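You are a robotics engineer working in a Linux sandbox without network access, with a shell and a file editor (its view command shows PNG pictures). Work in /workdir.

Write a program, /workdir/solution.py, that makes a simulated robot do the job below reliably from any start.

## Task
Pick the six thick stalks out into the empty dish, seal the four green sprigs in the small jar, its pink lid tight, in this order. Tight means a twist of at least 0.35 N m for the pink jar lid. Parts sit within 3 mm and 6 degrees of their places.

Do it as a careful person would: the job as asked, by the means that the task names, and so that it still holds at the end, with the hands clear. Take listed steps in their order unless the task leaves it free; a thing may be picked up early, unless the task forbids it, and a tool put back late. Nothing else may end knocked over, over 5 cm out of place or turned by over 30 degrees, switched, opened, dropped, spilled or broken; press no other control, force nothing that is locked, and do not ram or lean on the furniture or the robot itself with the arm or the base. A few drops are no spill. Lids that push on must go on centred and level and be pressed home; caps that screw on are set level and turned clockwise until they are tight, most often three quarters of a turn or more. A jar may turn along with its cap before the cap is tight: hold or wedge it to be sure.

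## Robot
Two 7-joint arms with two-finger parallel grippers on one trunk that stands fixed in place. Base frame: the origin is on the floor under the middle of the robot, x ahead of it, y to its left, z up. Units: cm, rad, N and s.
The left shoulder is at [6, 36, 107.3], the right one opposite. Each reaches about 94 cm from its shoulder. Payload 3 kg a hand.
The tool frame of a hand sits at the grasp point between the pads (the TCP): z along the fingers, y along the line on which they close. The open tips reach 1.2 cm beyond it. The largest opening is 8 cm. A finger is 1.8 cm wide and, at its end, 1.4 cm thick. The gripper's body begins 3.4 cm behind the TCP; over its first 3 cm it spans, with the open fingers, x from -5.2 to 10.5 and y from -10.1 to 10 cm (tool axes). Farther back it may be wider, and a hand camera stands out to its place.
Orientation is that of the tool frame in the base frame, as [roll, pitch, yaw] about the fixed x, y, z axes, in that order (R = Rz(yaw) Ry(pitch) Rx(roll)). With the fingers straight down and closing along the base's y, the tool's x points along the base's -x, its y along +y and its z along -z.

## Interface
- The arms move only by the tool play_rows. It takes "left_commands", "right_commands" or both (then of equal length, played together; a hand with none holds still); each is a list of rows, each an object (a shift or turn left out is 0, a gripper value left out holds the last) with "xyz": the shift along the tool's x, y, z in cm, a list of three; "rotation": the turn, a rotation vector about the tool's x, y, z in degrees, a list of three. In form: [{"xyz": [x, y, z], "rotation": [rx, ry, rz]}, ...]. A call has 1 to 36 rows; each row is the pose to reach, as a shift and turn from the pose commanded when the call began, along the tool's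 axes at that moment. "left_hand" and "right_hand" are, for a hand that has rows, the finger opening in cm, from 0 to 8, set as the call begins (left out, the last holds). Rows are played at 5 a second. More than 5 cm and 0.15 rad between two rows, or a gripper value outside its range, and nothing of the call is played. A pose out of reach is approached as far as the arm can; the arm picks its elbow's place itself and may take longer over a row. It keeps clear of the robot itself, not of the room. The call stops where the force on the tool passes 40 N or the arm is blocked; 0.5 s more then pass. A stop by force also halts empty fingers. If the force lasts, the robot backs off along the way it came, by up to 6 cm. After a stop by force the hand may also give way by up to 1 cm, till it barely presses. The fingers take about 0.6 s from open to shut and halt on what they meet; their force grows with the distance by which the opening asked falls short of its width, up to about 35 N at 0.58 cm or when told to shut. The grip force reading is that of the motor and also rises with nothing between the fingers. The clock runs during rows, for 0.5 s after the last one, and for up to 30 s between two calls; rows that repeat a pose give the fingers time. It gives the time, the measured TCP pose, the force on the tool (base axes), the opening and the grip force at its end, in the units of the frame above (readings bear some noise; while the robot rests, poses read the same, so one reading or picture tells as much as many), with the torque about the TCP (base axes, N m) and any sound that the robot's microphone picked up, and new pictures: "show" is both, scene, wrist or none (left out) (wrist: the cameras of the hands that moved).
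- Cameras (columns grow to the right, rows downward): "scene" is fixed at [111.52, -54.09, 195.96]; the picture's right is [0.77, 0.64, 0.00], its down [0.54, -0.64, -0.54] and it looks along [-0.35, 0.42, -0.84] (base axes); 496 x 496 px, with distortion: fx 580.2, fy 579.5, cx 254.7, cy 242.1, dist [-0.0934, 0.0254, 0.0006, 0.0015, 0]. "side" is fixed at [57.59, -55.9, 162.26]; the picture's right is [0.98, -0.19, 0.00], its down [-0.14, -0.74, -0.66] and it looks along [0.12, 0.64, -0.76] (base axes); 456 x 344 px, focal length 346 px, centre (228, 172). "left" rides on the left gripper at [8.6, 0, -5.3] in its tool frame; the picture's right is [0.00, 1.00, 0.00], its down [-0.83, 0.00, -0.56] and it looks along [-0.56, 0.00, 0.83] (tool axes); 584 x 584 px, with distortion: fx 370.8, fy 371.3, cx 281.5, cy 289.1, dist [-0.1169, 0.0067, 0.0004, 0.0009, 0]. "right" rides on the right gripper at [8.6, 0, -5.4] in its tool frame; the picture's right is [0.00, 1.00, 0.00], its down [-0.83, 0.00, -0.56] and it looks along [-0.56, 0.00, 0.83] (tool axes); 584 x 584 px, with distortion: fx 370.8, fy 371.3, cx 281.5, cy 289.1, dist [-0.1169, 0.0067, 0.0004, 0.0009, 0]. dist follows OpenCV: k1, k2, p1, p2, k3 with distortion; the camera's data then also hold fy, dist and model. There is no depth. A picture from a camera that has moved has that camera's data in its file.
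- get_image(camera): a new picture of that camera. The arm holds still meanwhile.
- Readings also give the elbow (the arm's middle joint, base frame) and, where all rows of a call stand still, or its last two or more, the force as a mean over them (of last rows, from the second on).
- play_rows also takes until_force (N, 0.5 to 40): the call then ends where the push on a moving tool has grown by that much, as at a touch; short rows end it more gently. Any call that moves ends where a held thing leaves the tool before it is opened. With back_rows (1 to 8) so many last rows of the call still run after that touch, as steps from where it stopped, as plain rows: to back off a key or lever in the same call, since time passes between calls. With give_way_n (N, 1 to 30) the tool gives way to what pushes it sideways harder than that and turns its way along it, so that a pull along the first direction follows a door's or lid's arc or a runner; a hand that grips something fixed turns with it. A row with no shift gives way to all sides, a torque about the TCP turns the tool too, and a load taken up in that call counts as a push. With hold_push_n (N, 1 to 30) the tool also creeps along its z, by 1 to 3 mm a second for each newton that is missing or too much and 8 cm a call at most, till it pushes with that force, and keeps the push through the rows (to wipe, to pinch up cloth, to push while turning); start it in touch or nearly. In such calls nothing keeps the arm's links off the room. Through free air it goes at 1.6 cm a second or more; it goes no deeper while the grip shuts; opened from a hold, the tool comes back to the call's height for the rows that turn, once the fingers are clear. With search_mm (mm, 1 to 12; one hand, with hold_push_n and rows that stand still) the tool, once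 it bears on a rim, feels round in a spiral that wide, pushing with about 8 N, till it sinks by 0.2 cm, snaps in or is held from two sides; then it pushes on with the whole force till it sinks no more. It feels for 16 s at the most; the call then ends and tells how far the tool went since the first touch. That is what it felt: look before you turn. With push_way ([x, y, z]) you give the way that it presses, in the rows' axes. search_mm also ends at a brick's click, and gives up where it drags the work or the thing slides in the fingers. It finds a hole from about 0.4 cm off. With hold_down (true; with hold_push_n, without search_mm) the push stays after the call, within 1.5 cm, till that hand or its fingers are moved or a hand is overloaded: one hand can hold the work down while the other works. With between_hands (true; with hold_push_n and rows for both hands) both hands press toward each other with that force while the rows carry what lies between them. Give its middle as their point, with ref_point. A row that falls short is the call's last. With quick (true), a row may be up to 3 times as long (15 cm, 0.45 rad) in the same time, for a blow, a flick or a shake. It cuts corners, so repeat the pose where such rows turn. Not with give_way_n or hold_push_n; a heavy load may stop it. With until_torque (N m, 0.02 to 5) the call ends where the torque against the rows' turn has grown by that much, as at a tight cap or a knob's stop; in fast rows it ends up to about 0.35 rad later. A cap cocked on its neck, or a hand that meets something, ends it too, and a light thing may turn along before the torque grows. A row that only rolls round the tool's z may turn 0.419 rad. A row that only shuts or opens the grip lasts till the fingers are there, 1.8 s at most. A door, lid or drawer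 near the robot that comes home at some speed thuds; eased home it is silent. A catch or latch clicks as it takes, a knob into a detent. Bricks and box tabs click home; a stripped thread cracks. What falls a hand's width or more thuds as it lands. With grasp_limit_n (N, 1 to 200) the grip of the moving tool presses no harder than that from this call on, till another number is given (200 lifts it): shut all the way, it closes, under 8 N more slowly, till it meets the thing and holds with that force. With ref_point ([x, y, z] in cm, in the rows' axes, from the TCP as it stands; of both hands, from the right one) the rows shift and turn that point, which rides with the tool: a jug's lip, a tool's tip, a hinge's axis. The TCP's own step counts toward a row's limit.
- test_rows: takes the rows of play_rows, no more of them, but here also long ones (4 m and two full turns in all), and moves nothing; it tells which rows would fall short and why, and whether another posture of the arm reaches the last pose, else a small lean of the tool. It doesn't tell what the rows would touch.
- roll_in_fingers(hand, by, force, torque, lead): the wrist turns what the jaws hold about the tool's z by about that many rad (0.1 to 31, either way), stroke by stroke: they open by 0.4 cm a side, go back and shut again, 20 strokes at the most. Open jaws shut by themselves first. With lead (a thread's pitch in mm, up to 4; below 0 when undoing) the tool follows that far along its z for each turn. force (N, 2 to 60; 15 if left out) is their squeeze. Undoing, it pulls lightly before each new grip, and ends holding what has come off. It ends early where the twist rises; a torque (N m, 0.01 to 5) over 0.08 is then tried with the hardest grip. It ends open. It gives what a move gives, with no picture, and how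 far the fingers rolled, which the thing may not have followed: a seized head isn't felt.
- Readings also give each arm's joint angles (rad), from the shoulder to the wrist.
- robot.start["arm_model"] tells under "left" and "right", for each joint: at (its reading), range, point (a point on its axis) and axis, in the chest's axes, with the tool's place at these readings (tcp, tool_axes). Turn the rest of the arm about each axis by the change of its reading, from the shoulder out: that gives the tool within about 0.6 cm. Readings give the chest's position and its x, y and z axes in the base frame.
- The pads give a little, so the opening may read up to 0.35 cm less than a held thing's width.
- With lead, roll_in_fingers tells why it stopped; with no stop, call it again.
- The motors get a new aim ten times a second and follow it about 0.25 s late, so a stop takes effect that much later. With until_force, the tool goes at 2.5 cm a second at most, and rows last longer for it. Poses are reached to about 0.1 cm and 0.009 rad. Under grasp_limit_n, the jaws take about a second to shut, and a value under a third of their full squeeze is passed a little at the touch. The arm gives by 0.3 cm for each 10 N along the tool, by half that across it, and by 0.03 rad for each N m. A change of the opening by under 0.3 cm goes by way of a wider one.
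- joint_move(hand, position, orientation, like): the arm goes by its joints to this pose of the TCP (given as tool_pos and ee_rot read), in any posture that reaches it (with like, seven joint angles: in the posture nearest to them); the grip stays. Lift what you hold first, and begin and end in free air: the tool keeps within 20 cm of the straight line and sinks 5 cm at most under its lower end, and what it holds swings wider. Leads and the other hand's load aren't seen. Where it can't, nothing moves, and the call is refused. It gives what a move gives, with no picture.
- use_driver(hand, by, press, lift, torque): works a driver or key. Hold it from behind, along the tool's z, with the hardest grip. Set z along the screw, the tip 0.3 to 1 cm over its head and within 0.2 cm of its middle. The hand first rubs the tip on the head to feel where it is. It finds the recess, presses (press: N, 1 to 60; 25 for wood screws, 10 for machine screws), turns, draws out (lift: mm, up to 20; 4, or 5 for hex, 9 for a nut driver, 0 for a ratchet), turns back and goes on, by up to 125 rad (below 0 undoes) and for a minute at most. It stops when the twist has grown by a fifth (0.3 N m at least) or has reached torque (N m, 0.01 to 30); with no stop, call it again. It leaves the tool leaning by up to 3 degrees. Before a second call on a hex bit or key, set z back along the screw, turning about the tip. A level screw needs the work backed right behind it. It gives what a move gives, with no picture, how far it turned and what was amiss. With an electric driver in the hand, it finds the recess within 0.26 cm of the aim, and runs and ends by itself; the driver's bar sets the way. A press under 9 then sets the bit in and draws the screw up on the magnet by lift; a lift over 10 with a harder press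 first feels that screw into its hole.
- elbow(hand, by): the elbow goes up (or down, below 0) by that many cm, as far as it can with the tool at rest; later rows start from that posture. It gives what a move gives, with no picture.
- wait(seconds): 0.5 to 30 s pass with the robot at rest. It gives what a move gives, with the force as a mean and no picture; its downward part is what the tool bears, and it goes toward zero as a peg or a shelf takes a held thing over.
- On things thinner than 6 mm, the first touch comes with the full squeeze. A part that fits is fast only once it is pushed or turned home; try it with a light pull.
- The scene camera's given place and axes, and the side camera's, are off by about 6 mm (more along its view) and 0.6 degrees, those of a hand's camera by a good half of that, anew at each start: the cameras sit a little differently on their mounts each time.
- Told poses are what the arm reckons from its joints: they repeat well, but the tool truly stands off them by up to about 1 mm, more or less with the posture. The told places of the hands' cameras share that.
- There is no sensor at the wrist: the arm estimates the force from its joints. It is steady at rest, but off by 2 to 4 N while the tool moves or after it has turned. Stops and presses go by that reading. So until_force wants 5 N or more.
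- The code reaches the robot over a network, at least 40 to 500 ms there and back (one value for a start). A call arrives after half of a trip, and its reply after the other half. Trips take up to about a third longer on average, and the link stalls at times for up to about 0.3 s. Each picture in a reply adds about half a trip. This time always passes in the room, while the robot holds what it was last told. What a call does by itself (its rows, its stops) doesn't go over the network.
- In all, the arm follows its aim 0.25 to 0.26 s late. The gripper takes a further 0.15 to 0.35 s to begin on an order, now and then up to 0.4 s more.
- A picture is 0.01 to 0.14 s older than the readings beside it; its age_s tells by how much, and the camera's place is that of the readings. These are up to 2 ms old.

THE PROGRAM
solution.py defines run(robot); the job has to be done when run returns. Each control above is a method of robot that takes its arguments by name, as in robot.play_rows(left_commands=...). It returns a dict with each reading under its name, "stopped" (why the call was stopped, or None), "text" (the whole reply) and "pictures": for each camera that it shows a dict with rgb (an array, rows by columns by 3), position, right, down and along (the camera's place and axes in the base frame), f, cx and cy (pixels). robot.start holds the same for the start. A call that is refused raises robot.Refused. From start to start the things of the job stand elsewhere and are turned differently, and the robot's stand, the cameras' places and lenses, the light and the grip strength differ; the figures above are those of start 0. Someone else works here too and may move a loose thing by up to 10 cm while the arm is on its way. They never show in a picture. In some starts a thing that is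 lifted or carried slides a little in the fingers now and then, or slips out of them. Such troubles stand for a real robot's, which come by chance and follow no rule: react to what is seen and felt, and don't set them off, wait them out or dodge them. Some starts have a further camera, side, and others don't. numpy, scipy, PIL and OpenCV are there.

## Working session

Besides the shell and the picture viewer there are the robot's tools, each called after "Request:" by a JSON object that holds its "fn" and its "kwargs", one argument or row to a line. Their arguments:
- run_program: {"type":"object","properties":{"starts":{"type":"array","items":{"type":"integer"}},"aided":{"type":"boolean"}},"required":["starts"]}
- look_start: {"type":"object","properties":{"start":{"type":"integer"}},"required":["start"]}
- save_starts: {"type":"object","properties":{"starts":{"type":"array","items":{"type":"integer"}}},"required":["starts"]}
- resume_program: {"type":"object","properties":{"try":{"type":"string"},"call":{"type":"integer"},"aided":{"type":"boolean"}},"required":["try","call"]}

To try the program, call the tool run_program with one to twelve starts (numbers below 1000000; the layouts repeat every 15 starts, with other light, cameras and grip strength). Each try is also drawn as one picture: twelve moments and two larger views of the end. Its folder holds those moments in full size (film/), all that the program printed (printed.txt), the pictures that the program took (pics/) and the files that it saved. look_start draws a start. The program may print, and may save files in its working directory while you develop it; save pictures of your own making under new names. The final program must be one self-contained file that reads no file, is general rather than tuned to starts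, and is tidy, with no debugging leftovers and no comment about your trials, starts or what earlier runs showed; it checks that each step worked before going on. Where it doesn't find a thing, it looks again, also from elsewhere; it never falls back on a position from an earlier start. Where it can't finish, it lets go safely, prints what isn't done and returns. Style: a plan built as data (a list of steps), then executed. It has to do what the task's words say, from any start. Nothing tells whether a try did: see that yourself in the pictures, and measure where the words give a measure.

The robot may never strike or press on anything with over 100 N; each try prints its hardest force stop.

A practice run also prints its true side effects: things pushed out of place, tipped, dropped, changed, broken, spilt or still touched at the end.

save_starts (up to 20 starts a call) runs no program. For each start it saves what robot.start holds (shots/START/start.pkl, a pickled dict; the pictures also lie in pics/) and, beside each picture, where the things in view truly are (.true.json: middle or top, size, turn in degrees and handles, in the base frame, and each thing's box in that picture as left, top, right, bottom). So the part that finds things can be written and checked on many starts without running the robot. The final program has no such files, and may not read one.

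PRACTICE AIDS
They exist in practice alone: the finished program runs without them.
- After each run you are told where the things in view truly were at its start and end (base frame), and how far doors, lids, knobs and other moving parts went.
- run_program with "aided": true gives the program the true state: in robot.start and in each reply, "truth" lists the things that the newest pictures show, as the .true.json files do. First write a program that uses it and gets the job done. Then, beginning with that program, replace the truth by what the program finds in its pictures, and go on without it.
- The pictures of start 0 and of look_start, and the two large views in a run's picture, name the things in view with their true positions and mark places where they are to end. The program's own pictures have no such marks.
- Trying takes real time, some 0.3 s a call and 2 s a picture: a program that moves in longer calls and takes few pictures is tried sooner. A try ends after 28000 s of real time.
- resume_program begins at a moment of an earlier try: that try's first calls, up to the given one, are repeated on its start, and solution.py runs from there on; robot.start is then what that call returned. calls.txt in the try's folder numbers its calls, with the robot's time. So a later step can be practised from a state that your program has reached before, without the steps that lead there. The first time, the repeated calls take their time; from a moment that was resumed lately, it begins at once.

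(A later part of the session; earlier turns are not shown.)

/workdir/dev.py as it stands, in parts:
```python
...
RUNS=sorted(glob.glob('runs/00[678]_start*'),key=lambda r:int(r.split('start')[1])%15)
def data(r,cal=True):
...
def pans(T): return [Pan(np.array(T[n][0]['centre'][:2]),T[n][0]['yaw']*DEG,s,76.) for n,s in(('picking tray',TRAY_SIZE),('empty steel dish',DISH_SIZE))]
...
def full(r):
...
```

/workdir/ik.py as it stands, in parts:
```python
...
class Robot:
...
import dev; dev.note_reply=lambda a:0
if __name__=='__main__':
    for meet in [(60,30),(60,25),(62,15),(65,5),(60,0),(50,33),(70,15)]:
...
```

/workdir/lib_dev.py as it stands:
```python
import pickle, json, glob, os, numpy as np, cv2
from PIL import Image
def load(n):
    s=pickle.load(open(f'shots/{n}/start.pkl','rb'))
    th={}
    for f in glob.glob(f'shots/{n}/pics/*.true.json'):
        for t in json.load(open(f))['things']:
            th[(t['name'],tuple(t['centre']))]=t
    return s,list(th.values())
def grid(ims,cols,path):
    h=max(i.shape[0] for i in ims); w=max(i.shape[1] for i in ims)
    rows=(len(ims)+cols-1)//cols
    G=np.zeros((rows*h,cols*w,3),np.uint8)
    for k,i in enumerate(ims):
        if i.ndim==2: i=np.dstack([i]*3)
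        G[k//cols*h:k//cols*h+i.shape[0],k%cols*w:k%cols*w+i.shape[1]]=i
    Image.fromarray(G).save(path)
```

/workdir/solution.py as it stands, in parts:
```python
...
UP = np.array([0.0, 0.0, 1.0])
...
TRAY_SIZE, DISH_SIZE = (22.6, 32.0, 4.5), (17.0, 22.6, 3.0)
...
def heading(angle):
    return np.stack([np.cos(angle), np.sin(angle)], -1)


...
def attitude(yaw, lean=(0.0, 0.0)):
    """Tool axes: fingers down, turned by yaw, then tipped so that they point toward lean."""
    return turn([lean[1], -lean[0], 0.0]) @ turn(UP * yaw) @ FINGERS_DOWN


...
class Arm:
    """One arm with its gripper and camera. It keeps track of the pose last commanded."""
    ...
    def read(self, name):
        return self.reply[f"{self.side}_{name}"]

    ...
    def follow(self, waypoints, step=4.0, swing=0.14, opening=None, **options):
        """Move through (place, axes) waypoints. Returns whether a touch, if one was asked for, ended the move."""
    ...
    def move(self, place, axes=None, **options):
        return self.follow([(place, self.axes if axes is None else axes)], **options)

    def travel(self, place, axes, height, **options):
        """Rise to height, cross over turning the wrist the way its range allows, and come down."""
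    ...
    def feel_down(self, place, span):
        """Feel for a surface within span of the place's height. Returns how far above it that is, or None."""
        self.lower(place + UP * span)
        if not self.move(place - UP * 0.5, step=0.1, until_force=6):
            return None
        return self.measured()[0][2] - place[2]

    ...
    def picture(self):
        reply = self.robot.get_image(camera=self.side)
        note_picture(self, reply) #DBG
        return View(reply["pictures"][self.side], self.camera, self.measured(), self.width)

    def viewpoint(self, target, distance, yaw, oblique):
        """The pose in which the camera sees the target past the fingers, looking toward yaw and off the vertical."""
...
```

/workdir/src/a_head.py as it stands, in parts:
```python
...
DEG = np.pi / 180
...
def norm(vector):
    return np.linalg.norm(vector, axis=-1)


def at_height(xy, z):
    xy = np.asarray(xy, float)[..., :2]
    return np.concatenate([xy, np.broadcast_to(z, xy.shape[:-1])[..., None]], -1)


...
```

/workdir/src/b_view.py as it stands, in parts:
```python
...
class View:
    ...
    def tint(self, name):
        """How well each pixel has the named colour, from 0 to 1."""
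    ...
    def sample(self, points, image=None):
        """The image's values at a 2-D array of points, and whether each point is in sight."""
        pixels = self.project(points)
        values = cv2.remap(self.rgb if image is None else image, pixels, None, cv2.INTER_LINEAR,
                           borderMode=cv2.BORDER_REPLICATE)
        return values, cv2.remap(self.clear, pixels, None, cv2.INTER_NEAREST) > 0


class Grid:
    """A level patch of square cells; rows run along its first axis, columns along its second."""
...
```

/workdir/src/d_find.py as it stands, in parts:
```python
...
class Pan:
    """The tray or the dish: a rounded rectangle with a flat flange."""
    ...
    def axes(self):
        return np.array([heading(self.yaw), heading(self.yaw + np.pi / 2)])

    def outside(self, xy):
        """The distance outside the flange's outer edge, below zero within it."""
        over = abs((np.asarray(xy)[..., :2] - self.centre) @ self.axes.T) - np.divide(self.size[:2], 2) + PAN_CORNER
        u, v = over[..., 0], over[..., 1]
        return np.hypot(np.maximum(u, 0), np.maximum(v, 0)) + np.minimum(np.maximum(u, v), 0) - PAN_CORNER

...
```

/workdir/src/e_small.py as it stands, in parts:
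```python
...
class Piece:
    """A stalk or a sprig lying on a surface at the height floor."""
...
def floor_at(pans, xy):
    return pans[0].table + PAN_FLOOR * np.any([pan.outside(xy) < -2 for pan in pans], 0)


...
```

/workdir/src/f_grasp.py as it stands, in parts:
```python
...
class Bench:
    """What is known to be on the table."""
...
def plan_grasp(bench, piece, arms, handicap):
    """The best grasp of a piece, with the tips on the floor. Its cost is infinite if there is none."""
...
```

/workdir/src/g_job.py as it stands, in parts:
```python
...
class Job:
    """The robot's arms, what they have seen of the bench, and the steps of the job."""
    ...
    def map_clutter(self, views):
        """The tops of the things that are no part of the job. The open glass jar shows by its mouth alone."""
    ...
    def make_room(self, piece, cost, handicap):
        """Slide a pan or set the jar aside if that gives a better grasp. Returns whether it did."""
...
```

View /workdir/v/a.png

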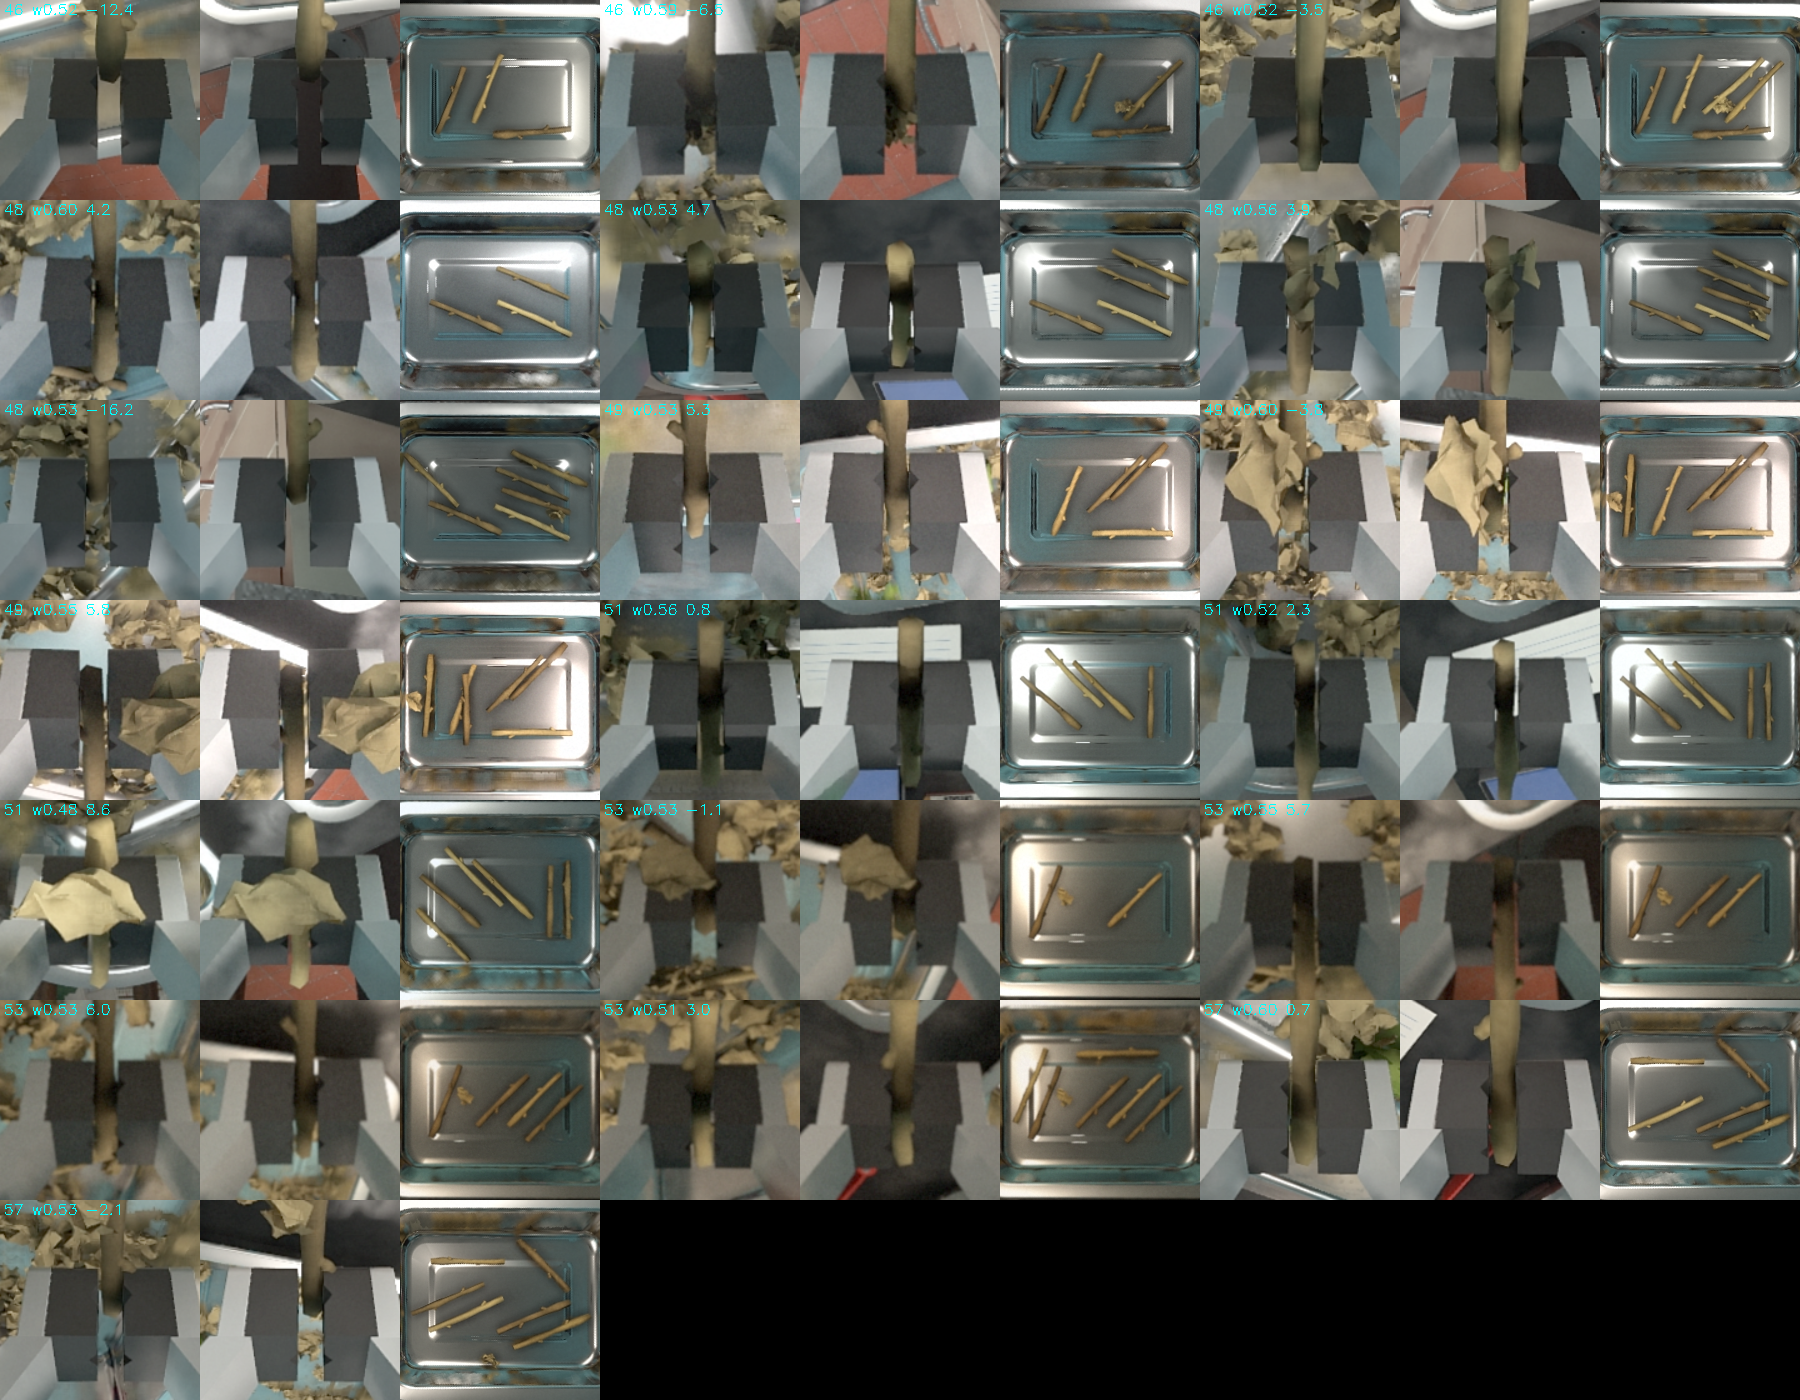

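```bash
cd /workdir; cat > t8.py <<'E'
from dev import *
ims=[]
for s,k in ((49,2),(51,2)):
    L=full('016_start%d'%s); idx=[i for i in L['idx']('pick') if L['pics'][i]['tags'][0]=='pick' and (L['pics'][i]['width']<.8) and L['view'](i).pans[0].outside(L['pics'][i]['pose'][0])<0]
    i=idx[k]; js=[j for j in range(i-2,len(L['pics'])) if L['pics'][j]['cam']==L['pics'][i]['cam']][:8]
    for j in js:
        v=L['view'](j); im=cv2.resize(v.rgb[300:540,120:450],(220,160)); cv2.putText(im,'%d %s'%(j-i,v.l['cam']),(3,14),0,.5,(0,255,255)); ims.append(im)
    print({t['name'] for l in L['pics'] for t in l['truth'] or []})
grid(ims,8,'v/a.png')
E
python t8.py
```

```text
{'teapot lid', 'teapot', 'leaf crumb', 'scale tare button', 'green sprig', 'small screw lid', 'pink jar lid', 'empty steel dish', 'thick stalk', 'open packing jar', 'tea scoop', 'scale power button', 'sample jar', 'syrup pump', 'tongs', 'picking tray', 'batch card'}
{'pink jar lid', 'tea scoop', 'open packing jar', 'sample jar', 'tongs', 'rubber stamp', 'syrup pump', 'picking tray', 'batch card', 'teapot lid', 'leaf crumb', 'green sprig', 'kettle switch', 'scale power button', 'teacup', 'teapot', 'scale tare button', 'small screw lid', 'empty steel dish', 'thick stalk'}
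```

View /workdir/v/a.png

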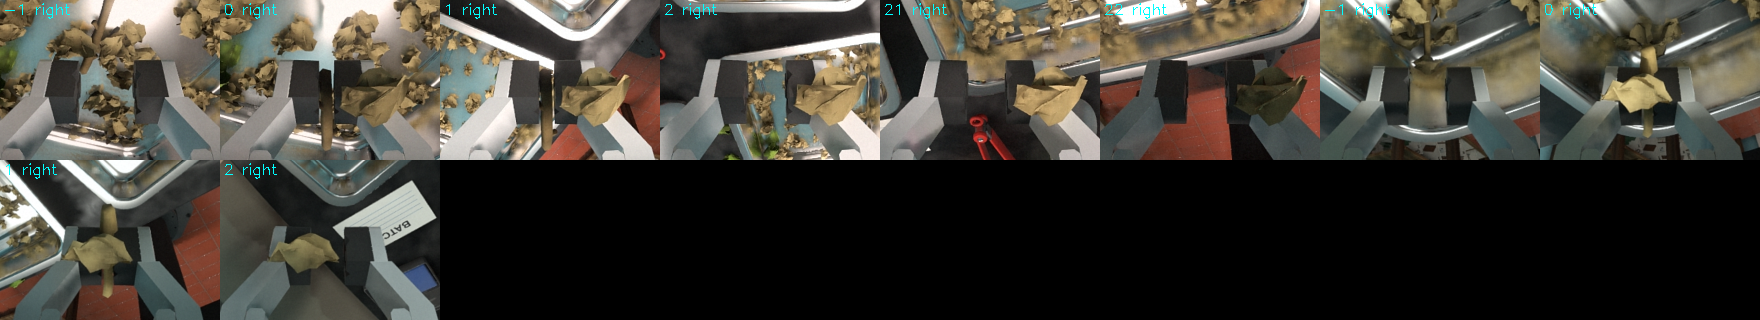

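```bash
cd /workdir; cat > t8.py <<'E'
from dev import *
for s in (49,51,46,48,53,57):
    L=pickle.load(open('runs/016_start%d/meta.pkl'%s,'rb'))
    n=[sum(t['name']=='leaf crumb' for t in l['truth'] or []) for l in L['pics']]; print(s,max(n))
    for l in L['pics']:
        if l['tags'][0]=='pick':
            for t in l['truth'] or []:
                if t['name']=='leaf crumb' and t['centre'][2]>78: print('  ',l['clock'],l['width'],(t['centre']-l['pose'][0])@l['pose'][1],{k:v for k,v in t.items() if k not in('box','boxes','name')})
E
python t8.py; ls runs/016_start49; grep -il leaf runs/016_start49/*.txt
```

```text
49 2
51 2
46 2
48 2
53 1
57 1
calls.txt
film
film.png
log.txt
meta.pkl
pics
printed.txt
solution.py
```

```bash
cd /workdir; cat > t8.py <<'E'
from dev import *
for s in (49,51,46,48,53,57):
    L=pickle.load(open('runs/016_start%d/meta.pkl'%s,'rb')); S={}
    for l in L['pics']:
        for t in l['truth'] or []:
            if t['name']=='leaf crumb': S[tuple(t['centre'])]={k:v for k,v in t.items() if k not in('box','boxes','name','centre')}
    print(s,len(S),list(S)[:12],list(S.values())[0])
E
python t8.py
```

```text
49 2 [(90.0, 52.0, 76.1), (86.5, 62.0, 76.1)] {'size': [0.8, 0.5, 0.1], 'yaw': -80.0, 'tilt': 0, 'foot_top_z': [76.0, 76.1]}
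51 2 [(90.0, 52.0, 76.1), (86.5, 62.0, 76.1)] {'size': [0.8, 0.5, 0.1], 'yaw': -80.0, 'tilt': 0, 'foot_top_z': [76.0, 76.1]}
46 2 [(90.0, 52.0, 76.1), (86.5, 62.0, 76.1)] {'size': [0.8, 0.5, 0.1], 'yaw': -80.0, 'tilt': 0, 'foot_top_z': [76.0, 76.1]}
48 2 [(90.0, 57.0, 76.1), (86.5, 67.0, 76.1)] {'size': [0.8, 0.5, 0.1], 'yaw': -80.0, 'tilt': 0, 'foot_top_z': [76.0, 76.1]}
53 2 [(90.0, 52.0, 76.1), (86.5, 62.0, 76.1)] {'size': [0.8, 0.5, 0.1], 'yaw': -80.0, 'tilt': 0, 'foot_top_z': [76.0, 76.1]}
57 1 [(90.0, 52.0, 76.1)] {'size': [0.8, 0.5, 0.1], 'yaw': -80.0, 'tilt': 0, 'foot_top_z': [76.0, 76.1]}
```

```bash
cd /workdir; cat > t8.py <<'E'
from dev import *
for s in (45,46,48,49,51,52,53,55,56,57,59):
    L=full('016_start%d'%s); idx=[i for i in L['idx']('pick') if L['pics'][i]['tags'][0]=='pick' and (L['pics'][i]['width']<.8)]; o=[]
    for i in idx:
        v=L['view'](i); w=L['view'](i+1)
        g=Grid((1,0),(2.5,1.5),.04); P=at_height(g.xy,.8)
        S=[(x.sample(x.tool_pose[0]+P@x.tool_pose[1].T,x.tint('tan'))[0],x.sample(x.tool_pose[0]+P@x.tool_pose[1].T,x.light)[0]) for x in (v,w)]
        m=(np.minimum(S[0][0],S[1][0])>.3)&(abs(g.xy[...,1])>.4)
        m2=m&(abs(S[0][1]-S[1][1])<.3)
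        o.append('%s%.2f/%.2f'%('T' if v.pans[0].outside(v.tool_pose[0])<0 else '',ndimage.binary_opening(m,iterations=3).sum()*.0016,ndimage.binary_opening(m2,iterations=3).sum()*.0016))
    print(s,*o)
E
python t8.py
```

```text
45 0.00/0.00 0.00/0.00 T0.00/0.00 T0.00/0.00 T0.00/0.00 T0.14/0.12
46 0.00/0.00 0.00/0.00 0.00/0.00 0.00/0.00 T0.11/0.00 T0.06/0.04 T0.00/0.00 0.00/0.00
48 0.00/0.00 0.00/0.00 T0.00/0.00 T0.00/0.00 T0.24/0.00 T0.21/0.21
49 0.00/0.00 0.00/0.00 0.00/0.00 T0.00/0.00 T2.70/1.98 T1.53/0.54
51 0.00/0.00 0.00/0.00 0.00/0.00 T0.00/0.00 T0.00/0.00 T2.84/0.06
52 0.00/0.00 0.00/0.00 0.00/0.00 T0.00/0.00
53 0.00/0.00 T1.71/1.39 T0.00/0.00 T0.00/0.00 T0.00/0.00
55 0.00/0.00 0.00/0.00 T0.00/0.00 T0.00/0.00 0.00/0.00
56 0.00/0.00 T0.00/0.00 T0.95/0.00 T0.00/0.00 T0.00/0.00
57 0.00/0.00 0.00/0.00 0.00/0.00 0.00/0.00 T0.00/0.00 T0.67/0.08
59 0.00/0.00 0.00/0.00 0.00/0.00 0.00/0.00 T0.43/0.00 0.00/0.00
```

```bash
cd /workdir; cat > t7.py <<'E'
from dev import *
import ik,sys
def benches():
    if os.path.exists('v/benches.pkl'): return pickle.load(open('v/benches.pkl','rb'))
    out={}
    for r in RUNS:
        k=int(r.split('start')[1])%15; V,T,M=data(r); P=pans(T)
        if glob.glob('runs/016_start%d'%(45+k)) and k!=2:
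            L=full('016_start%d'%(45+k)); V=[L['view'](i) for i in L['idx']('survey') if L['pics'][i]['surveys']==1]
        pcs=[(n.split()[1],np.array(t['centre'][:2]),t['yaw']*DEG,float(floor_at(P,np.array(t['centre'][:2]))),1.,max(t['size']) if 'stalk' in n else 3.1) for n in('thick stalk','green sprig') for t in T[n]]
        d=dict(pans=[(p.centre,p.yaw,p.size,p.table) for p in P],jar=np.array(T['sample jar'][0]['centre'][:2]),lid=np.array(T['pink jar lid'][0]['centre'][:2]),pieces=pcs,clutter=None)
        j=job(d); g,t=j.map_clutter(V); d['clutter']=t; out[k]=d
    pickle.dump(out,open('v/benches.pkl','wb')); return out
def job(d):
    j=Job(ik.Robot()); P=[Pan(*p) for p in d['pans']]; tray=P[0]
    j.bench=Bench(*P,d['jar'],d['lid'],(Grid(tray.centre+10*tray.axes[0],(26,56),.4,tray.yaw),d['clutter']),[Piece(*p) for p in d['pieces']]); return j
if __name__=='__main__':
  for k,d in benches().items():
    if sys.argv[1:] and str(k) not in sys.argv[1:]: continue
    j=job(d); b=j.bench; o=[]
    for p in list(b.pieces):
        j=job(d); b=j.bench; b.pieces=[q for q in b.pieces if norm(q.centre-p.centre)>.1 and (p.kind=='stalk' or q.kind=='sprig')]
        g=plan_grasp(b,p,j.arms,lambda a:0)
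        if g.cost>2:
            acts=[]
            def slide(n,s): acts.append((n,s)); setattr(b,n,replace(getattr(b,n),centre=getattr(b,n).centre+s))
            def mj(s): acts.append(('jar',s)); b.jar=s
            j.slide=slide; j.move_jar=mj; j.make_room(p,g.cost,lambda a:0); g2=plan_grasp(b,p,j.arms,lambda a:0)
            print(k,p.kind,p.centre,round(p.yaw/DEG),'out %.1f'%min(q.outside(p.centre) for q in job(d).bench.pans),'%.1f ->'%g.cost,g2.dbg,*[x for a in acts for x in a],flush=True)
E
time python t7.py | grep -v "^big jar"
```

```text
0 stalk [ 78.  -12.1] 4 out 2.1 2.8 -> r sh0.0/0.0 sk0 lean[0. 0.] w1.6 c0.2 tray [0.  2.2] dish [ 0.02 -1.2 ]
0 stalk [59.1  4.5] 91 out 2.1 2.8 -> r sh0.0/0.0 sk0 lean[0. 0.] w1.6 c0.2 tray [2.2 0. ]
0 sprig [84.8 -9.1] 97 out 1.7 3.0 -> r sh-0.5/0.0 sk45 lean[ 6. -8.] w4.2 c3.0
1 stalk [54.6  3.2] -101 out 1.6 inf -> r sh0.0/0.0 sk0 lean[0. 0.] w1.6 c0.2 tray [3.2 0. ]
1 stalk [ 69.5 -11.2] -177 out 1.2 4.4 -> r sh0.0/0.0 sk0 lean[0. 0.] w1.6 c0.2 tray [0.  3.2]
1 stalk [74.4 26.4] -169 out 4.4 inf -> l sh0.0/0.0 sk0 lean[0. 0.] w1.6 c0.2 jar [76.  47.5]
2 stalk [42.8 44.1] -46 out -3.7 3.8 -> l sh0.0/0.3 sk90 lean[0. 0.] w8.0 c3.8
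2 sprig [39.5 51.3] -167 out -3.9 3.3 -> l sh-0.5/0.0 sk-60 lean[0. 0.] w4.4 c3.3
2 sprig [52.7 55.5] 131 out -3.9 2.6 -> l sh0.0/0.0 sk90 lean[-6.  8.] w4.2 c2.6
3 stalk [74.6 11.6] 108 out -4.2 2.1 -> l sh2.4/0.0 sk0 lean[-6. -0.] w1.1 c2.1
3 stalk [54.5  5.3] -87 out 1.7 3.3 -> r sh0.0/0.0 sk0 lean[0. 0.] w1.6 c0.2 tray [3.2 0. ]
3 sprig [53.6 15.2] -110 out 2.6 2.3 -> l sh0.0/0.0 sk0 lean[0. 0.] w3.4 c0.2 tray [3.2 0. ]
4 stalk [54.3  5.5] 75 out 1.9 inf -> r sh-0.8/0.0 sk0 lean[0. 0.] w1.6 c0.3 tray [2.2 0. ]
4 sprig [74.7 13.4] 67 out -4.1 3.4 -> l sh-0.5/0.0 sk-60 lean[6. 0.] w4.4 c3.4
5 stalk [54.6 12.8] -107 out 1.6 inf -> l sh0.0/0.0 sk0 lean[0. 0.] w1.6 c0.2 tray [3.2 0. ]
5 sprig [82.8  1.7] 94 out 4.0 3.4 -> r sh0.0/0.0 sk90 lean[-18.   8.] w4.2 c3.4
6 sprig [53.8  5.4] 106 out 2.4 2.2 -> l sh0.0/0.0 sk0 lean[0. 0.] w3.4 c0.2 tray [3.2 0. ]
6 sprig [53.7 13.2] 102 out 2.5 2.1 -> l sh0.0/0.0 sk0 lean[0. 0.] w3.4 c0.2 tray [3.2 0. ]
6 sprig [81.4  2.6] 96 out 2.6 5.0 -> l sh0.0/0.0 sk90 lean[-12.   0.] w4.2 c2.2 tray [-2.2 -0. ]
7 stalk [82.8  1.1] -72 out 4.0 inf -> l sh-1.6/0.0 sk45 lean[12.  3.] w4.1 c5.3 tray [-1.2 -0. ]
7 stalk [60.3  3. ] 97 out -4.1 4.1 -> r sh0.0/-0.3 sk90 lean[-6.  1.] w8.0 c4.1
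7 sprig [55.   9.3] -100 out 1.2 5.8 -> l sh0.0/0.0 sk0 lean[6. 8.] w3.4 c0.6 tray [3.2 0. ]
8 stalk [80.3 -5.4] -102 out 1.9 4.7 -> r sh2.4/0.0 sk0 lean[0. 0.] w1.6 c0.8 tray [-3.2  -0.06]
8 stalk [74.9  1.8] 96 out -3.4 inf -> l sh-2.4/0.0 sk-60 lean[-6.  7.] w5.6 cinf
9 stalk [82.4 -4.8] 64 out 3.6 3.6 -> r sh-2.4/0.0 sk-15 lean[-12.   3.] w2.1 c1.2 tray [-2.2 -0. ]
9 stalk [53.9 -5.3] -90 out 2.3 2.8 -> l sh0.0/0.0 sk0 lean[0. 0.] w1.6 c0.2 tray [2.2 0. ]
9 stalk [ 63.5 -12.7] 179 out 2.7 2.8 -> r sh0.0/0.0 sk0 lean[0. 0.] w1.6 c0.2 tray [0.  2.2] dish [ 0.02 -1.2 ]
9 sprig [82.1  6.9] -55 out 3.3 2.0 -> l sh0.0/0.0 sk45 lean[-12.  -8.] w4.2 c2.0
10 stalk [86.4 12.8] -132 out 2.6 inf -> l sh0.8/0.0 sk-45 lean[-12.   0.] w4.1 c2.8 tray [-2.2 -0. ]
10 stalk [59.  7.] 84 out 2.2 3.3 -> r sh0.0/0.0 sk0 lean[0. 0.] w1.6 c0.2 tray [2.2 0. ]
10 stalk [64.8  8.4] -100 out -3.6 inf -> l sh-2.4/0.0 sk-60 lean[-6.  7.] w5.6 cinf
10 sprig [86.8 28. ] 57 out 3.0 2.4 -> l sh0.0/0.0 sk-15 lean[6. 8.] w3.7 c0.8 tray [-3.2 -0. ]
11 stalk [82.8  5.5] 82 out 4.0 4.0 -> l sh0.0/0.0 sk90 lean[-12.  -2.] w7.7 c4.0
11 stalk [ 67.5 -13.1] -180 out 3.1 2.0 -> r sh0.0/0.0 sk0 lean[0. 0.] w1.6 c0.2 tray [0.  1.2]
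11 stalk [74.8 10.8] 103 out -4.0 inf -> l sh-2.4/0.0 sk-60 lean[-6.  7.] w5.6 cinf
12 stalk [54.8 -5.1] 103 out 1.4 3.8 -> l sh0.0/0.0 sk0 lean[0. 0.] w1.6 c0.2 tray [3.2 0. ]
12 stalk [54.   5.1] -107 out 2.2 2.6 -> r sh0.0/0.0 sk0 lean[0. 0.] w1.6 c0.2 tray [2.2 0. ]
12 sprig [82.2 16.4] -108 out 3.4 2.1 -> l sh0.0/0.0 sk-30 lean[0. 0.] w4.0 c1.4 tray [-1.2 -0. ]
13 stalk [54.1  7.1] 72 out 2.1 3.4 -> r sh0.0/0.0 sk0 lean[0. 0.] w1.6 c0.2 tray [2.2 0. ]
13 sprig [82.2  6.3] -73 out 3.4 3.2 -> l sh0.0/0.0 sk0 lean[-23.  -7.] w3.4 c1.7 tray [-2.2 -0. ]
14 stalk [78.3 27.8] -77 out 6.3 3.6 -> l sh-0.8/0.0 sk0 lean[-6.  0.] w1.6 c0.1 jar [69.  50.5]
14 stalk [81.9 16.4] -95 out 3.1 3.1 -> l sh0.8/0.0 sk-30 lean[0. 0.] w2.9 c1.1 tray [-2.2 -0. ]
14 stalk [80.5 -1.9] 94 out 1.7 inf -> r sh-2.4/0.0 sk-30 lean[-12.   3.] w2.9 c2.2 tray [-3.2 -0. ]
14 stalk [82.1  6.9] -117 out 3.3 inf -> l sh0.0/0.0 sk-45 lean[12.  0.] w4.1 c2.3 tray [-3.2 -0. ]
14 sprig [54.7 -8.4] -88 out 1.8 2.1 -> r sh0.0/0.0 sk-15 lean[-6.  0.] w3.7 c0.4 tray [3.2 0. ]
real	3m29.999s
user	3m28.698s
sys	0m1.130s
```

```bash
cd /workdir
cat > exp.py <<'E'

np.set_printoptions(precision=2, suppress=True, linewidth=200)
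T={}
def note_reply(a): pass
def say(*a): print(*a)
def note_picture(a,r):
    T['all']=r['truth'] or []
    for t in T['all']: T[t['name']]=t
def run(robot):
    L,R=Arm(robot,'left'),Arm(robot,'right')
    p=at_height(R.shoulder[:2]+60*heading(-.45),116); R.travel(p,attitude(-.45),112)
    L.travel(*L.viewpoint(np.array([69,8,76.]),22,-.4,.2),90); L.picture()
    t=T['picking tray']; tray=Pan(np.array(t['centre'][:2]),t['yaw']*DEG,TRAY_SIZE,76.)
    L.travel(*L.viewpoint(at_height(tray.centre,76.),35,-.4,.1),90); L.picture()
    st=[t for t in T['all'] if t['name']=='thick stalk' and -4.4<tray.outside(np.array(t['centre'][:2]))<0 and abs(np.sin(t['yaw']*DEG))>.93]
    c=np.array(st[0]['centre'][:2]); way=np.array([-np.sign(c[0]-tray.centre[0]),0.])
    mode=int(robot.start['pictures']['scene']['f']*10)%2
    def see():
        L.travel(*L.viewpoint(at_height(c,76.),17,L.yaw,.1),86,opening=0); L.picture()
        t=min((t for t in T['all'] if t['name']=='thick stalk'),key=lambda t:norm(c-t['centre'][:2])); tray.centre=np.array(T['picking tray']['centre'][:2])
        print(' in %.1f'%-tray.outside(np.array(t['centre'][:2])),t['centre'],t['yaw'],tray.centre); return np.array(t['centre'][:2])
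    print('mode',mode)
    for k in range(3):
        c=see(); ins=-tray.outside(c); half=1.4 if mode else .92
        trail=max(2.7,ins-2*half+.3); room=ins-trail
        p=at_height(c+way*(half-room),76.3+.55+1.2); ax=attitude(0 if mode else -np.pi/2)
        L.travel(p+5*UP,ax,86); lv=L.feel_down(p,.8); p=p+UP*((lv or 0)-.12); d=2*room-.3
        L.follow([(p,ax),(p+at_height(way*d,0),ax)],step=.2); print('level',lv and round(lv,2),'drag %.1f'%d,L.read('ft_force'),end='')
        L.move(L.place+3*UP,step=1)
    see()
E
cat src/a*.py src/b*.py src/c*.py src/d*.py exp.py > solution.py
```

```text
(no output)
```

Request:
{"fn": "run_program", "kwargs": {
  "starts": [52,53,55,56,40,38],
  "aided": true
}}

```text
start 52: the program ran to its end; ended at 56 s after 28 calls; force stops 0; side effects: none; picture: runs/017_start52/film.png
truly, at the start (base frame, cm): empty steel dish middle [69.0, -26.7, 77.5], turned -91.0 degrees; thick stalk middle [63.4, -2.7, 76.6], turned -98.0 degrees; thick stalk middle [75.7, -14.8, 76.3], turned -161.0 degrees; thick stalk middle [81.9, 16.9, 76.3], turned 149.0 degrees; thick stalk middle [82.8, 1.1, 76.3], turned -72.0 degrees; thick stalk middle [66.3, 41.2, 76.3], turned -61.0 degrees; thick stalk middle [60.3, 3.0, 76.6], turned 97.0 degrees; sample jar middle [74.6, 29.7, 80.4], turned 154.0 degrees; green sprig middle [59.0, 31.0, 76.9], turned -115.0 degrees; green sprig middle [55.0, 9.3, 76.9], turned -100.0 degrees; green sprig middle [58.3, 23.7, 76.9], turned 14.0 degrees; green sprig middle [70.2, 6.7, 77.2], turned -16.0 degrees; pink jar lid middle [66.3, 27.6, 76.8], turned -83.0 degrees; picking tray middle [67.5, 6.0, 78.2], turned 0.0 degrees; batch card middle [88.5, -25.0, 76.1], turned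 -87.0 degrees; small screw lid middle [86.0, 26.0, 76.7], turned -90.0 degrees
truly, at the end (base frame, cm): empty steel dish middle [69.0, -26.7, 77.5], turned -91.0 degrees; thick stalk middle [65.3, -3.1, 76.6], turned -133.0 degrees; thick stalk middle [75.7, -14.8, 76.3], turned -161.0 degrees; thick stalk middle [81.9, 16.9, 76.3], turned 149.0 degrees; thick stalk middle [82.8, 1.1, 76.3], turned -72.0 degrees; thick stalk middle [66.3, 41.2, 76.3], turned -61.0 degrees; thick stalk middle [71.7, 2.9, 76.6], turned 100.0 degrees; sample jar middle [74.6, 29.7, 80.4], turned 154.0 degrees; green sprig middle [59.0, 31.0, 76.9], turned -115.0 degrees; green sprig middle [55.0, 9.3, 76.9], turned -100.0 degrees; green sprig middle [58.3, 23.7, 76.9], turned 14.0 degrees; green sprig middle [73.7, 7.2, 77.3], turned -8.0 degrees; pink jar lid middle [66.3, 27.6, 76.8], turned -83.0 degrees; picking tray middle [67.5, 6.0, 78.2], turned 0.0 degrees; tea scoop middle [94.5, 0.0, 77.7], turned -8.0 degrees; open packing jar middle [92.5, 18.5, 81.2], turned -75.0 degrees
mode 1
 in 4.1 [60.3, 3.0, 76.6] 97.0 [67.5  6. ]
level 0.04 drag 2.5 [-2.0, -1.0, 3.3] in 6.6 [62.8, 3.0, 76.6] 97.0 [67.5  6. ]
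level 0.05 drag 4.7 [0.8, -2.1, 4.8] in 11.2 [67.4, 3.0, 76.6] 97.0 [67.5  6. ]
level 0.05 drag 4.7 [-2.3, 0.3, 5.5] in 7.1 [71.7, 2.9, 76.6] 100.0 [67.5  6. ]

start 53: the program ran to its end; ended at 50 s after 28 calls; force stops 0; side effects: none; picture: runs/017_start53/film.png
truly, at the start (base frame, cm): empty steel dish middle [65.3, -24.3, 77.5], turned -90.0 degrees; thick stalk middle [80.3, -5.4, 76.3], turned -102.0 degrees; thick stalk middle [65.7, 4.2, 76.6], turned -34.0 degrees; thick stalk middle [74.9, 1.8, 76.6], turned 96.0 degrees; thick stalk middle [61.9, -2.4, 76.6], turned -81.0 degrees; thick stalk middle [61.6, 12.0, 76.6], turned 41.0 degrees; thick stalk middle [67.8, -2.8, 76.6], turned 108.0 degrees; sample jar middle [62.8, 44.1, 80.4], turned -142.0 degrees; green sprig middle [77.2, 27.0, 76.9], turned 143.0 degrees; green sprig middle [71.1, 41.5, 76.9], turned 30.0 degrees; green sprig middle [67.2, 26.5, 76.9], turned -118.0 degrees; green sprig middle [57.0, 25.4, 76.9], turned -54.0 degrees; pink jar lid middle [65.2, 34.8, 76.8], turned -78.0 degrees; picking tray middle [66.9, 5.4, 78.2], turned 1.0 degrees
truly, at the end (base frame, cm): empty steel dish middle [65.3, -24.3, 77.5], turned -90.0 degrees; thick stalk middle [80.3, -5.4, 76.3], turned -102.0 degrees; thick stalk middle [65.8, 4.2, 76.6], turned -34.0 degrees; thick stalk middle [74.9, 1.8, 76.6], turned 93.0 degrees; thick stalk middle [61.9, -2.5, 76.6], turned -81.0 degrees; thick stalk middle [61.6, 12.0, 76.6], turned 42.0 degrees; thick stalk middle [67.8, -2.9, 76.6], turned 108.0 degrees; sample jar middle [62.8, 44.1, 80.4], turned -142.0 degrees; green sprig middle [77.2, 27.0, 76.9], turned 143.0 degrees; green sprig middle [71.1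, 41.5, 76.9], turned 30.0 degrees; green sprig middle [67.2, 26.5, 76.9], turned -118.0 degrees; green sprig middle [57.0, 25.4, 76.9], turned -54.0 degrees; pink jar lid middle [65.2, 34.8, 76.8], turned -78.0 degrees; picking tray middle [66.9, 5.4, 78.2], turned 1.0 degrees; tea scoop middle [94.5, 0.0, 77.7], turned -8.0 degrees; open packing jar middle [92.5, 18.5, 81.2], turned -75.0 degrees
mode 1
 in 3.4 [74.9, 1.8, 76.6] 96.0 [66.9  5.4]
level 0.07 drag 1.0 [0.5, -0.9, -1.1] in 3.2 [75.1, 1.7, 76.6] 96.0 [66.9  5.4]
level 0.05 drag 0.6 [2.0, 0.7, 0.9] in 3.2 [75.1, 1.7, 76.6] 93.0 [66.9  5.4]
level 0.04 drag 0.6 [-0.4, 0.4, 0.0] in 3.4 [74.9, 1.8, 76.6] 93.0 [66.9  5.4]

start 55: the program ran to its end; ended at 52 s after 28 calls; force stops 0; side effects: none; picture: runs/017_start55/film.png
truly, at the start (base frame, cm): empty steel dish middle [73.7, -14.6, 77.5], turned -114.0 degrees; thick stalk middle [77.5, 16.0, 76.6], turned -98.0 degrees; thick stalk middle [73.1, 18.9, 76.6], turned 82.0 degrees; thick stalk middle [86.4, 12.8, 76.3], turned -132.0 degrees; thick stalk middle [59.0, 7.0, 76.3], turned 84.0 degrees; thick stalk middle [64.8, 8.4, 76.6], turned -100.0 degrees; thick stalk middle [77.9, 38.4, 76.3], turned -26.0 degrees; sample jar middle [75.0, 46.9, 80.4], turned 70.0 degrees; green sprig middle [84.6, 43.0, 76.9], turned -160.0 degrees; green sprig middle [86.8, 28.0, 76.9], turned 57.0 degrees; green sprig middle [76.6, 22.8, 77.2], turned -95.0 degrees; green sprig middle [72.1, 7.7, 77.2], turned -90.0 degrees; pink jar lid middle [67.8, 40.3, 76.8], turned -71.0 degrees; picking tray middle [72.5, 16.0, 78.2], turned 0.0 degrees
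truly, at the end (base frame, cm): empty steel dish middle [73.7, -14.6, 77.5], turned -114.0 degrees; thick stalk middle [77.2, 15.8, 76.6], turned -99.0 degrees; thick stalk middle [72.9, 18.8, 76.6], turned 80.0 degrees; thick stalk middle [86.4, 12.8, 76.3], turned -132.0 degrees; thick stalk middle [59.0, 7.0, 76.3], turned 84.0 degrees; thick stalk middle [64.3, 8.4, 76.6], turned -102.0 degrees; thick stalk middle [77.9, 38.4, 76.3], turned -26.0 degrees; sample jar middle [75.0, 46.9, 80.4], turned 70.0 degrees; green sprig middle [84.6, 43.0, 76.9], turned -160.0 degrees; green sprig middle [86.8, 28.0, 76.9], turned 57.0 degrees; green sprig middle [77.6, 22.7, 77.3], turned -86.0 degrees; green sprig middle [71.8, 7.7, 77.2], turned -87.0 degrees; pink jar lid middle [67.8, 40.3, 76.8], turned -71.0 degrees; picking tray middle [72.2, 15.9, 78.2], turned -1.0 degrees; teacup middle [81.0, -68.0, 94.1], turned -110.0 degrees; teapot lid middle [86.1, -48.3, 101.4], turned -80.0 degrees
mode 0
 in 3.6 [64.8, 8.4, 76.6] -100.0 [72.5 16. ]
level 0.47 drag 1.5 [-0.4, -0.5, 0.0] in 3.7 [64.8, 8.4, 76.6] -102.0 [72.4 16. ]
level 0.48 drag 1.7 [-0.5, -0.9, -0.5] in 3.4 [64.4, 8.4, 76.6] -102.0 [72.3 15.9]
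level 0.27 drag 1.1 [1.9, 0.8, 1.1] in 3.4 [64.3, 8.4, 76.6] -102.0 [72.2 15.9]

start 56: the program ran to its end; ended at 55 s after 28 calls; force stops 0; side effects: none; picture: runs/017_start56/film.png
truly, at the start (base frame, cm): empty steel dish middle [66.6, -26.7, 77.5], turned 85.0 degrees; thick stalk middle [82.8, 5.5, 76.3], turned 82.0 degrees; thick stalk middle [66.3, 4.8, 76.6], turned -35.0 degrees; thick stalk middle [73.1, -2.2, 76.6], turned -76.0 degrees; thick stalk middle [67.5, -13.1, 76.3], turned -180.0 degrees; thick stalk middle [74.8, 10.8, 76.6], turned 103.0 degrees; thick stalk middle [66.4, 14.9, 76.6], turned 53.0 degrees; sample jar middle [77.1, 30.1, 80.4], turned 103.0 degrees; green sprig middle [75.2, 37.4, 76.9], turned 110.0 degrees; green sprig middle [53.7, 3.6, 76.9], turned -179.0 degrees; green sprig middle [77.9, -12.7, 76.9], turned -29.0 degrees; green sprig middle [61.2, -0.5, 77.2], turned 159.0 degrees; pink jar lid middle [62.2, 33.3, 76.8], turned -97.0 degrees; small screw lid middle [86.0, 26.0, 76.7], turned -90.0 degrees; picking tray middle [67.5, 6.0, 78.2], turned 0.0 degrees; open packing jar middle [92.5, 18.5, 81.2], turned -75.0 degrees
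truly, at the end (base frame, cm): empty steel dish middle [66.6, -26.7, 77.5], turned 85.0 degrees; thick stalk middle [82.8, 5.5, 76.3], turned 82.0 degrees; thick stalk middle [63.1, 5.1, 76.6], turned -53.0 degrees; thick stalk middle [71.4, -2.9, 76.6], turned -46.0 degrees; thick stalk middle [67.5, -13.1, 76.3], turned -180.0 degrees; thick stalk middle [66.8, 3.4, 76.6], turned 114.0 degrees; thick stalk middle [66.5, 14.9, 76.6], turned 54.0 degrees; sample jar middle [77.1, 30.1, 80.4], turned 103.0 degrees; green sprig middle [75.2, 37.4, 76.9], turned 110.0 degrees; green sprig middle [53.7, 3.6, 76.9], turned -179.0 degrees; green sprig middle [77.9, -12.7, 76.9], turned -29.0 degrees; green sprig middle [61.2, -0.5, 77.2], turned 159.0 degrees; pink jar lid middle [62.2, 33.3, 76.8], turned -97.0 degrees; picking tray middle [67.5, 6.0, 78.2], turned 0.0 degrees; tea scoop middle [94.5, 0.0, 77.7], turned -8.0 degrees; open packing jar middle [92.5, 18.5, 81.2], turned -75.0 degrees
mode 1
 in 4.0 [74.8, 10.8, 76.6] 103.0 [67.5  6. ]
level None drag 2.3 [2.8, 1.8, 1.3] in 4.3 [74.5, 3.4, 76.6] 114.0 [67.5  6. ]
level 0.02 drag 2.9 [1.1, 1.7, 3.0] in 7.3 [71.5, 3.4, 76.6] 114.0 [67.5  6. ]
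level 0.02 drag 4.7 [0.1, 0.9, 3.1] in 10.6 [66.8, 3.4, 76.6] 114.0 [67.5  6. ]

start 40: the program ran to its end; ended at 66 s after 28 calls; force stops 0; side effects: none; picture: runs/017_start40/film.png
truly, at the start (base frame, cm): empty steel dish middle [73.7, -14.6, 77.5], turned -114.0 degrees; thick stalk middle [77.5, 16.0, 76.6], turned -98.0 degrees; thick stalk middle [73.1, 18.9, 76.6], turned 82.0 degrees; thick stalk middle [86.4, 12.8, 76.3], turned -132.0 degrees; thick stalk middle [59.0, 7.0, 76.3], turned 84.0 degrees; thick stalk middle [64.8, 8.4, 76.6], turned -100.0 degrees; thick stalk middle [77.9, 38.4, 76.3], turned -26.0 degrees; sample jar middle [75.0, 46.9, 80.4], turned 70.0 degrees; green sprig middle [84.6, 43.0, 76.9], turned -160.0 degrees; green sprig middle [86.8, 28.0, 76.9], turned 57.0 degrees; green sprig middle [76.6, 22.8, 77.2], turned -95.0 degrees; green sprig middle [72.1, 7.7, 77.2], turned -90.0 degrees; pink jar lid middle [67.8, 40.3, 76.8], turned -71.0 degrees
truly, at the end (base frame, cm): empty steel dish middle [73.7, -14.6, 77.5], turned -114.0 degrees; thick stalk middle [77.7, 16.0, 76.6], turned -98.0 degrees; thick stalk middle [73.3, 18.9, 76.6], turned 83.0 degrees; thick stalk middle [86.4, 12.8, 76.3], turned -132.0 degrees; thick stalk middle [59.0, 7.0, 76.3], turned 84.0 degrees; thick stalk middle [74.3, 8.4, 76.6], turned -106.0 degrees; thick stalk middle [77.9, 38.4, 76.3], turned -26.0 degrees; sample jar middle [75.0, 46.9, 80.4], turned 70.0 degrees; green sprig middle [84.6, 43.0, 76.9], turned -160.0 degrees; green sprig middle [86.8, 28.0, 76.9], turned 57.0 degrees; green sprig middle [77.8, 22.9, 77.3], turned -85.0 degrees; green sprig middle [77.7, 7.7, 77.3], turned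 -91.0 degrees; pink jar lid middle [67.8, 40.3, 76.8], turned -71.0 degrees; picking tray middle [72.7, 16.0, 78.2], turned 0.0 degrees; tea scoop middle [99.5, 10.0, 77.7], turned -8.0 degrees; tongs middle [101.6, 1.6, 77.5], turned 2.0 degrees
mode 1
 in 3.6 [64.8, 8.4, 76.6] -100.0 [72.5 16. ]
level 0.06 drag 1.5 [-2.5, -0.1, 1.2] in 5.0 [66.2, 8.4, 76.6] -101.0 [72.5 16. ]
level 0.06 drag 4.3 [-2.0, 0.8, 1.2] in 8.4 [70.4, 8.4, 76.6] -101.0 [72.5 16. ]
level None drag 4.7 [-3.0, -0.7, 3.8] in 8.4 [74.3, 8.4, 76.6] -106.0 [72.7 16. ]

start 38: the program ran to its end; ended at 54 s after 28 calls; force stops 0; side effects: none; picture: runs/017_start38/film.png
truly, at the start (base frame, cm): empty steel dish middle [65.3, -24.3, 77.5], turned -90.0 degrees; thick stalk middle [80.3, -5.4, 76.3], turned -102.0 degrees; thick stalk middle [65.7, 4.2, 76.6], turned -34.0 degrees; thick stalk middle [74.9, 1.8, 76.6], turned 96.0 degrees; thick stalk middle [61.9, -2.4, 76.6], turned -81.0 degrees; thick stalk middle [61.6, 12.1, 76.6], turned 42.0 degrees; thick stalk middle [67.8, -2.8, 76.6], turned 108.0 degrees; sample jar middle [62.8, 44.2, 80.4], turned -142.0 degrees; green sprig middle [77.2, 27.0, 76.9], turned 143.0 degrees; green sprig middle [71.1, 41.6, 76.9], turned 30.0 degrees; green sprig middle [67.2, 26.5, 76.9], turned -118.0 degrees; green sprig middle [57.0, 25.4, 76.9], turned -54.0 degrees; pink jar lid middle [65.2, 34.8, 76.8], turned -78.0 degrees; picking tray middle [66.9, 5.5, 78.2], turned 1.0 degrees; small screw lid middle [86.0, 26.0, 76.7], turned -90.0 degrees
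truly, at the end (base frame, cm): empty steel dish middle [65.3, -24.3, 77.5], turned -90.0 degrees; thick stalk middle [80.3, -5.4, 76.3], turned -102.0 degrees; thick stalk middle [63.5, 4.3, 76.6], turned -46.0 degrees; thick stalk middle [67.6, 2.4, 76.6], turned 103.0 degrees; thick stalk middle [61.8, -2.4, 76.6], turned -81.0 degrees; thick stalk middle [61.6, 12.0, 76.6], turned 42.0 degrees; thick stalk middle [66.7, -3.2, 76.6], turned 124.0 degrees; sample jar middle [62.8, 44.2, 80.4], turned -142.0 degrees; green sprig middle [77.2, 27.0, 76.9], turned 143.0 degrees; green sprig middle [71.1, 41.6, 76.9], turned 30.0 degrees; green sprig middle [67.2, 26.5, 76.9], turned -118.0 degrees; green sprig middle [57.0, 25.4, 76.9], turned -54.0 degrees; pink jar lid middle [65.2, 34.8, 76.8], turned -78.0 degrees; picking tray middle [66.9, 5.5, 78.2], turned 1.0 degrees; tea scoop middle [94.5, 0.0, 77.7], turned -8.0 degrees; open packing jar middle [92.5, 18.5, 81.2], turned -75.0 degrees
mode 1
 in 3.4 [74.9, 1.8, 76.6] 96.0 [66.9  5.5]
level 0.09 drag 1.0 [1.7, 0.6, 1.9] in 4.0 [74.3, 2.3, 76.6] 103.0 [66.9  5.5]
level 0.09 drag 2.2 [3.2, 0.4, 3.2] in 6.0 [72.3, 2.3, 76.6] 103.0 [66.9  5.5]
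level 0.09 drag 4.7 [2.7, -0.2, 0.4] in 10.7 [67.6, 2.4, 76.6] 103.0 [66.9  5.5]
```

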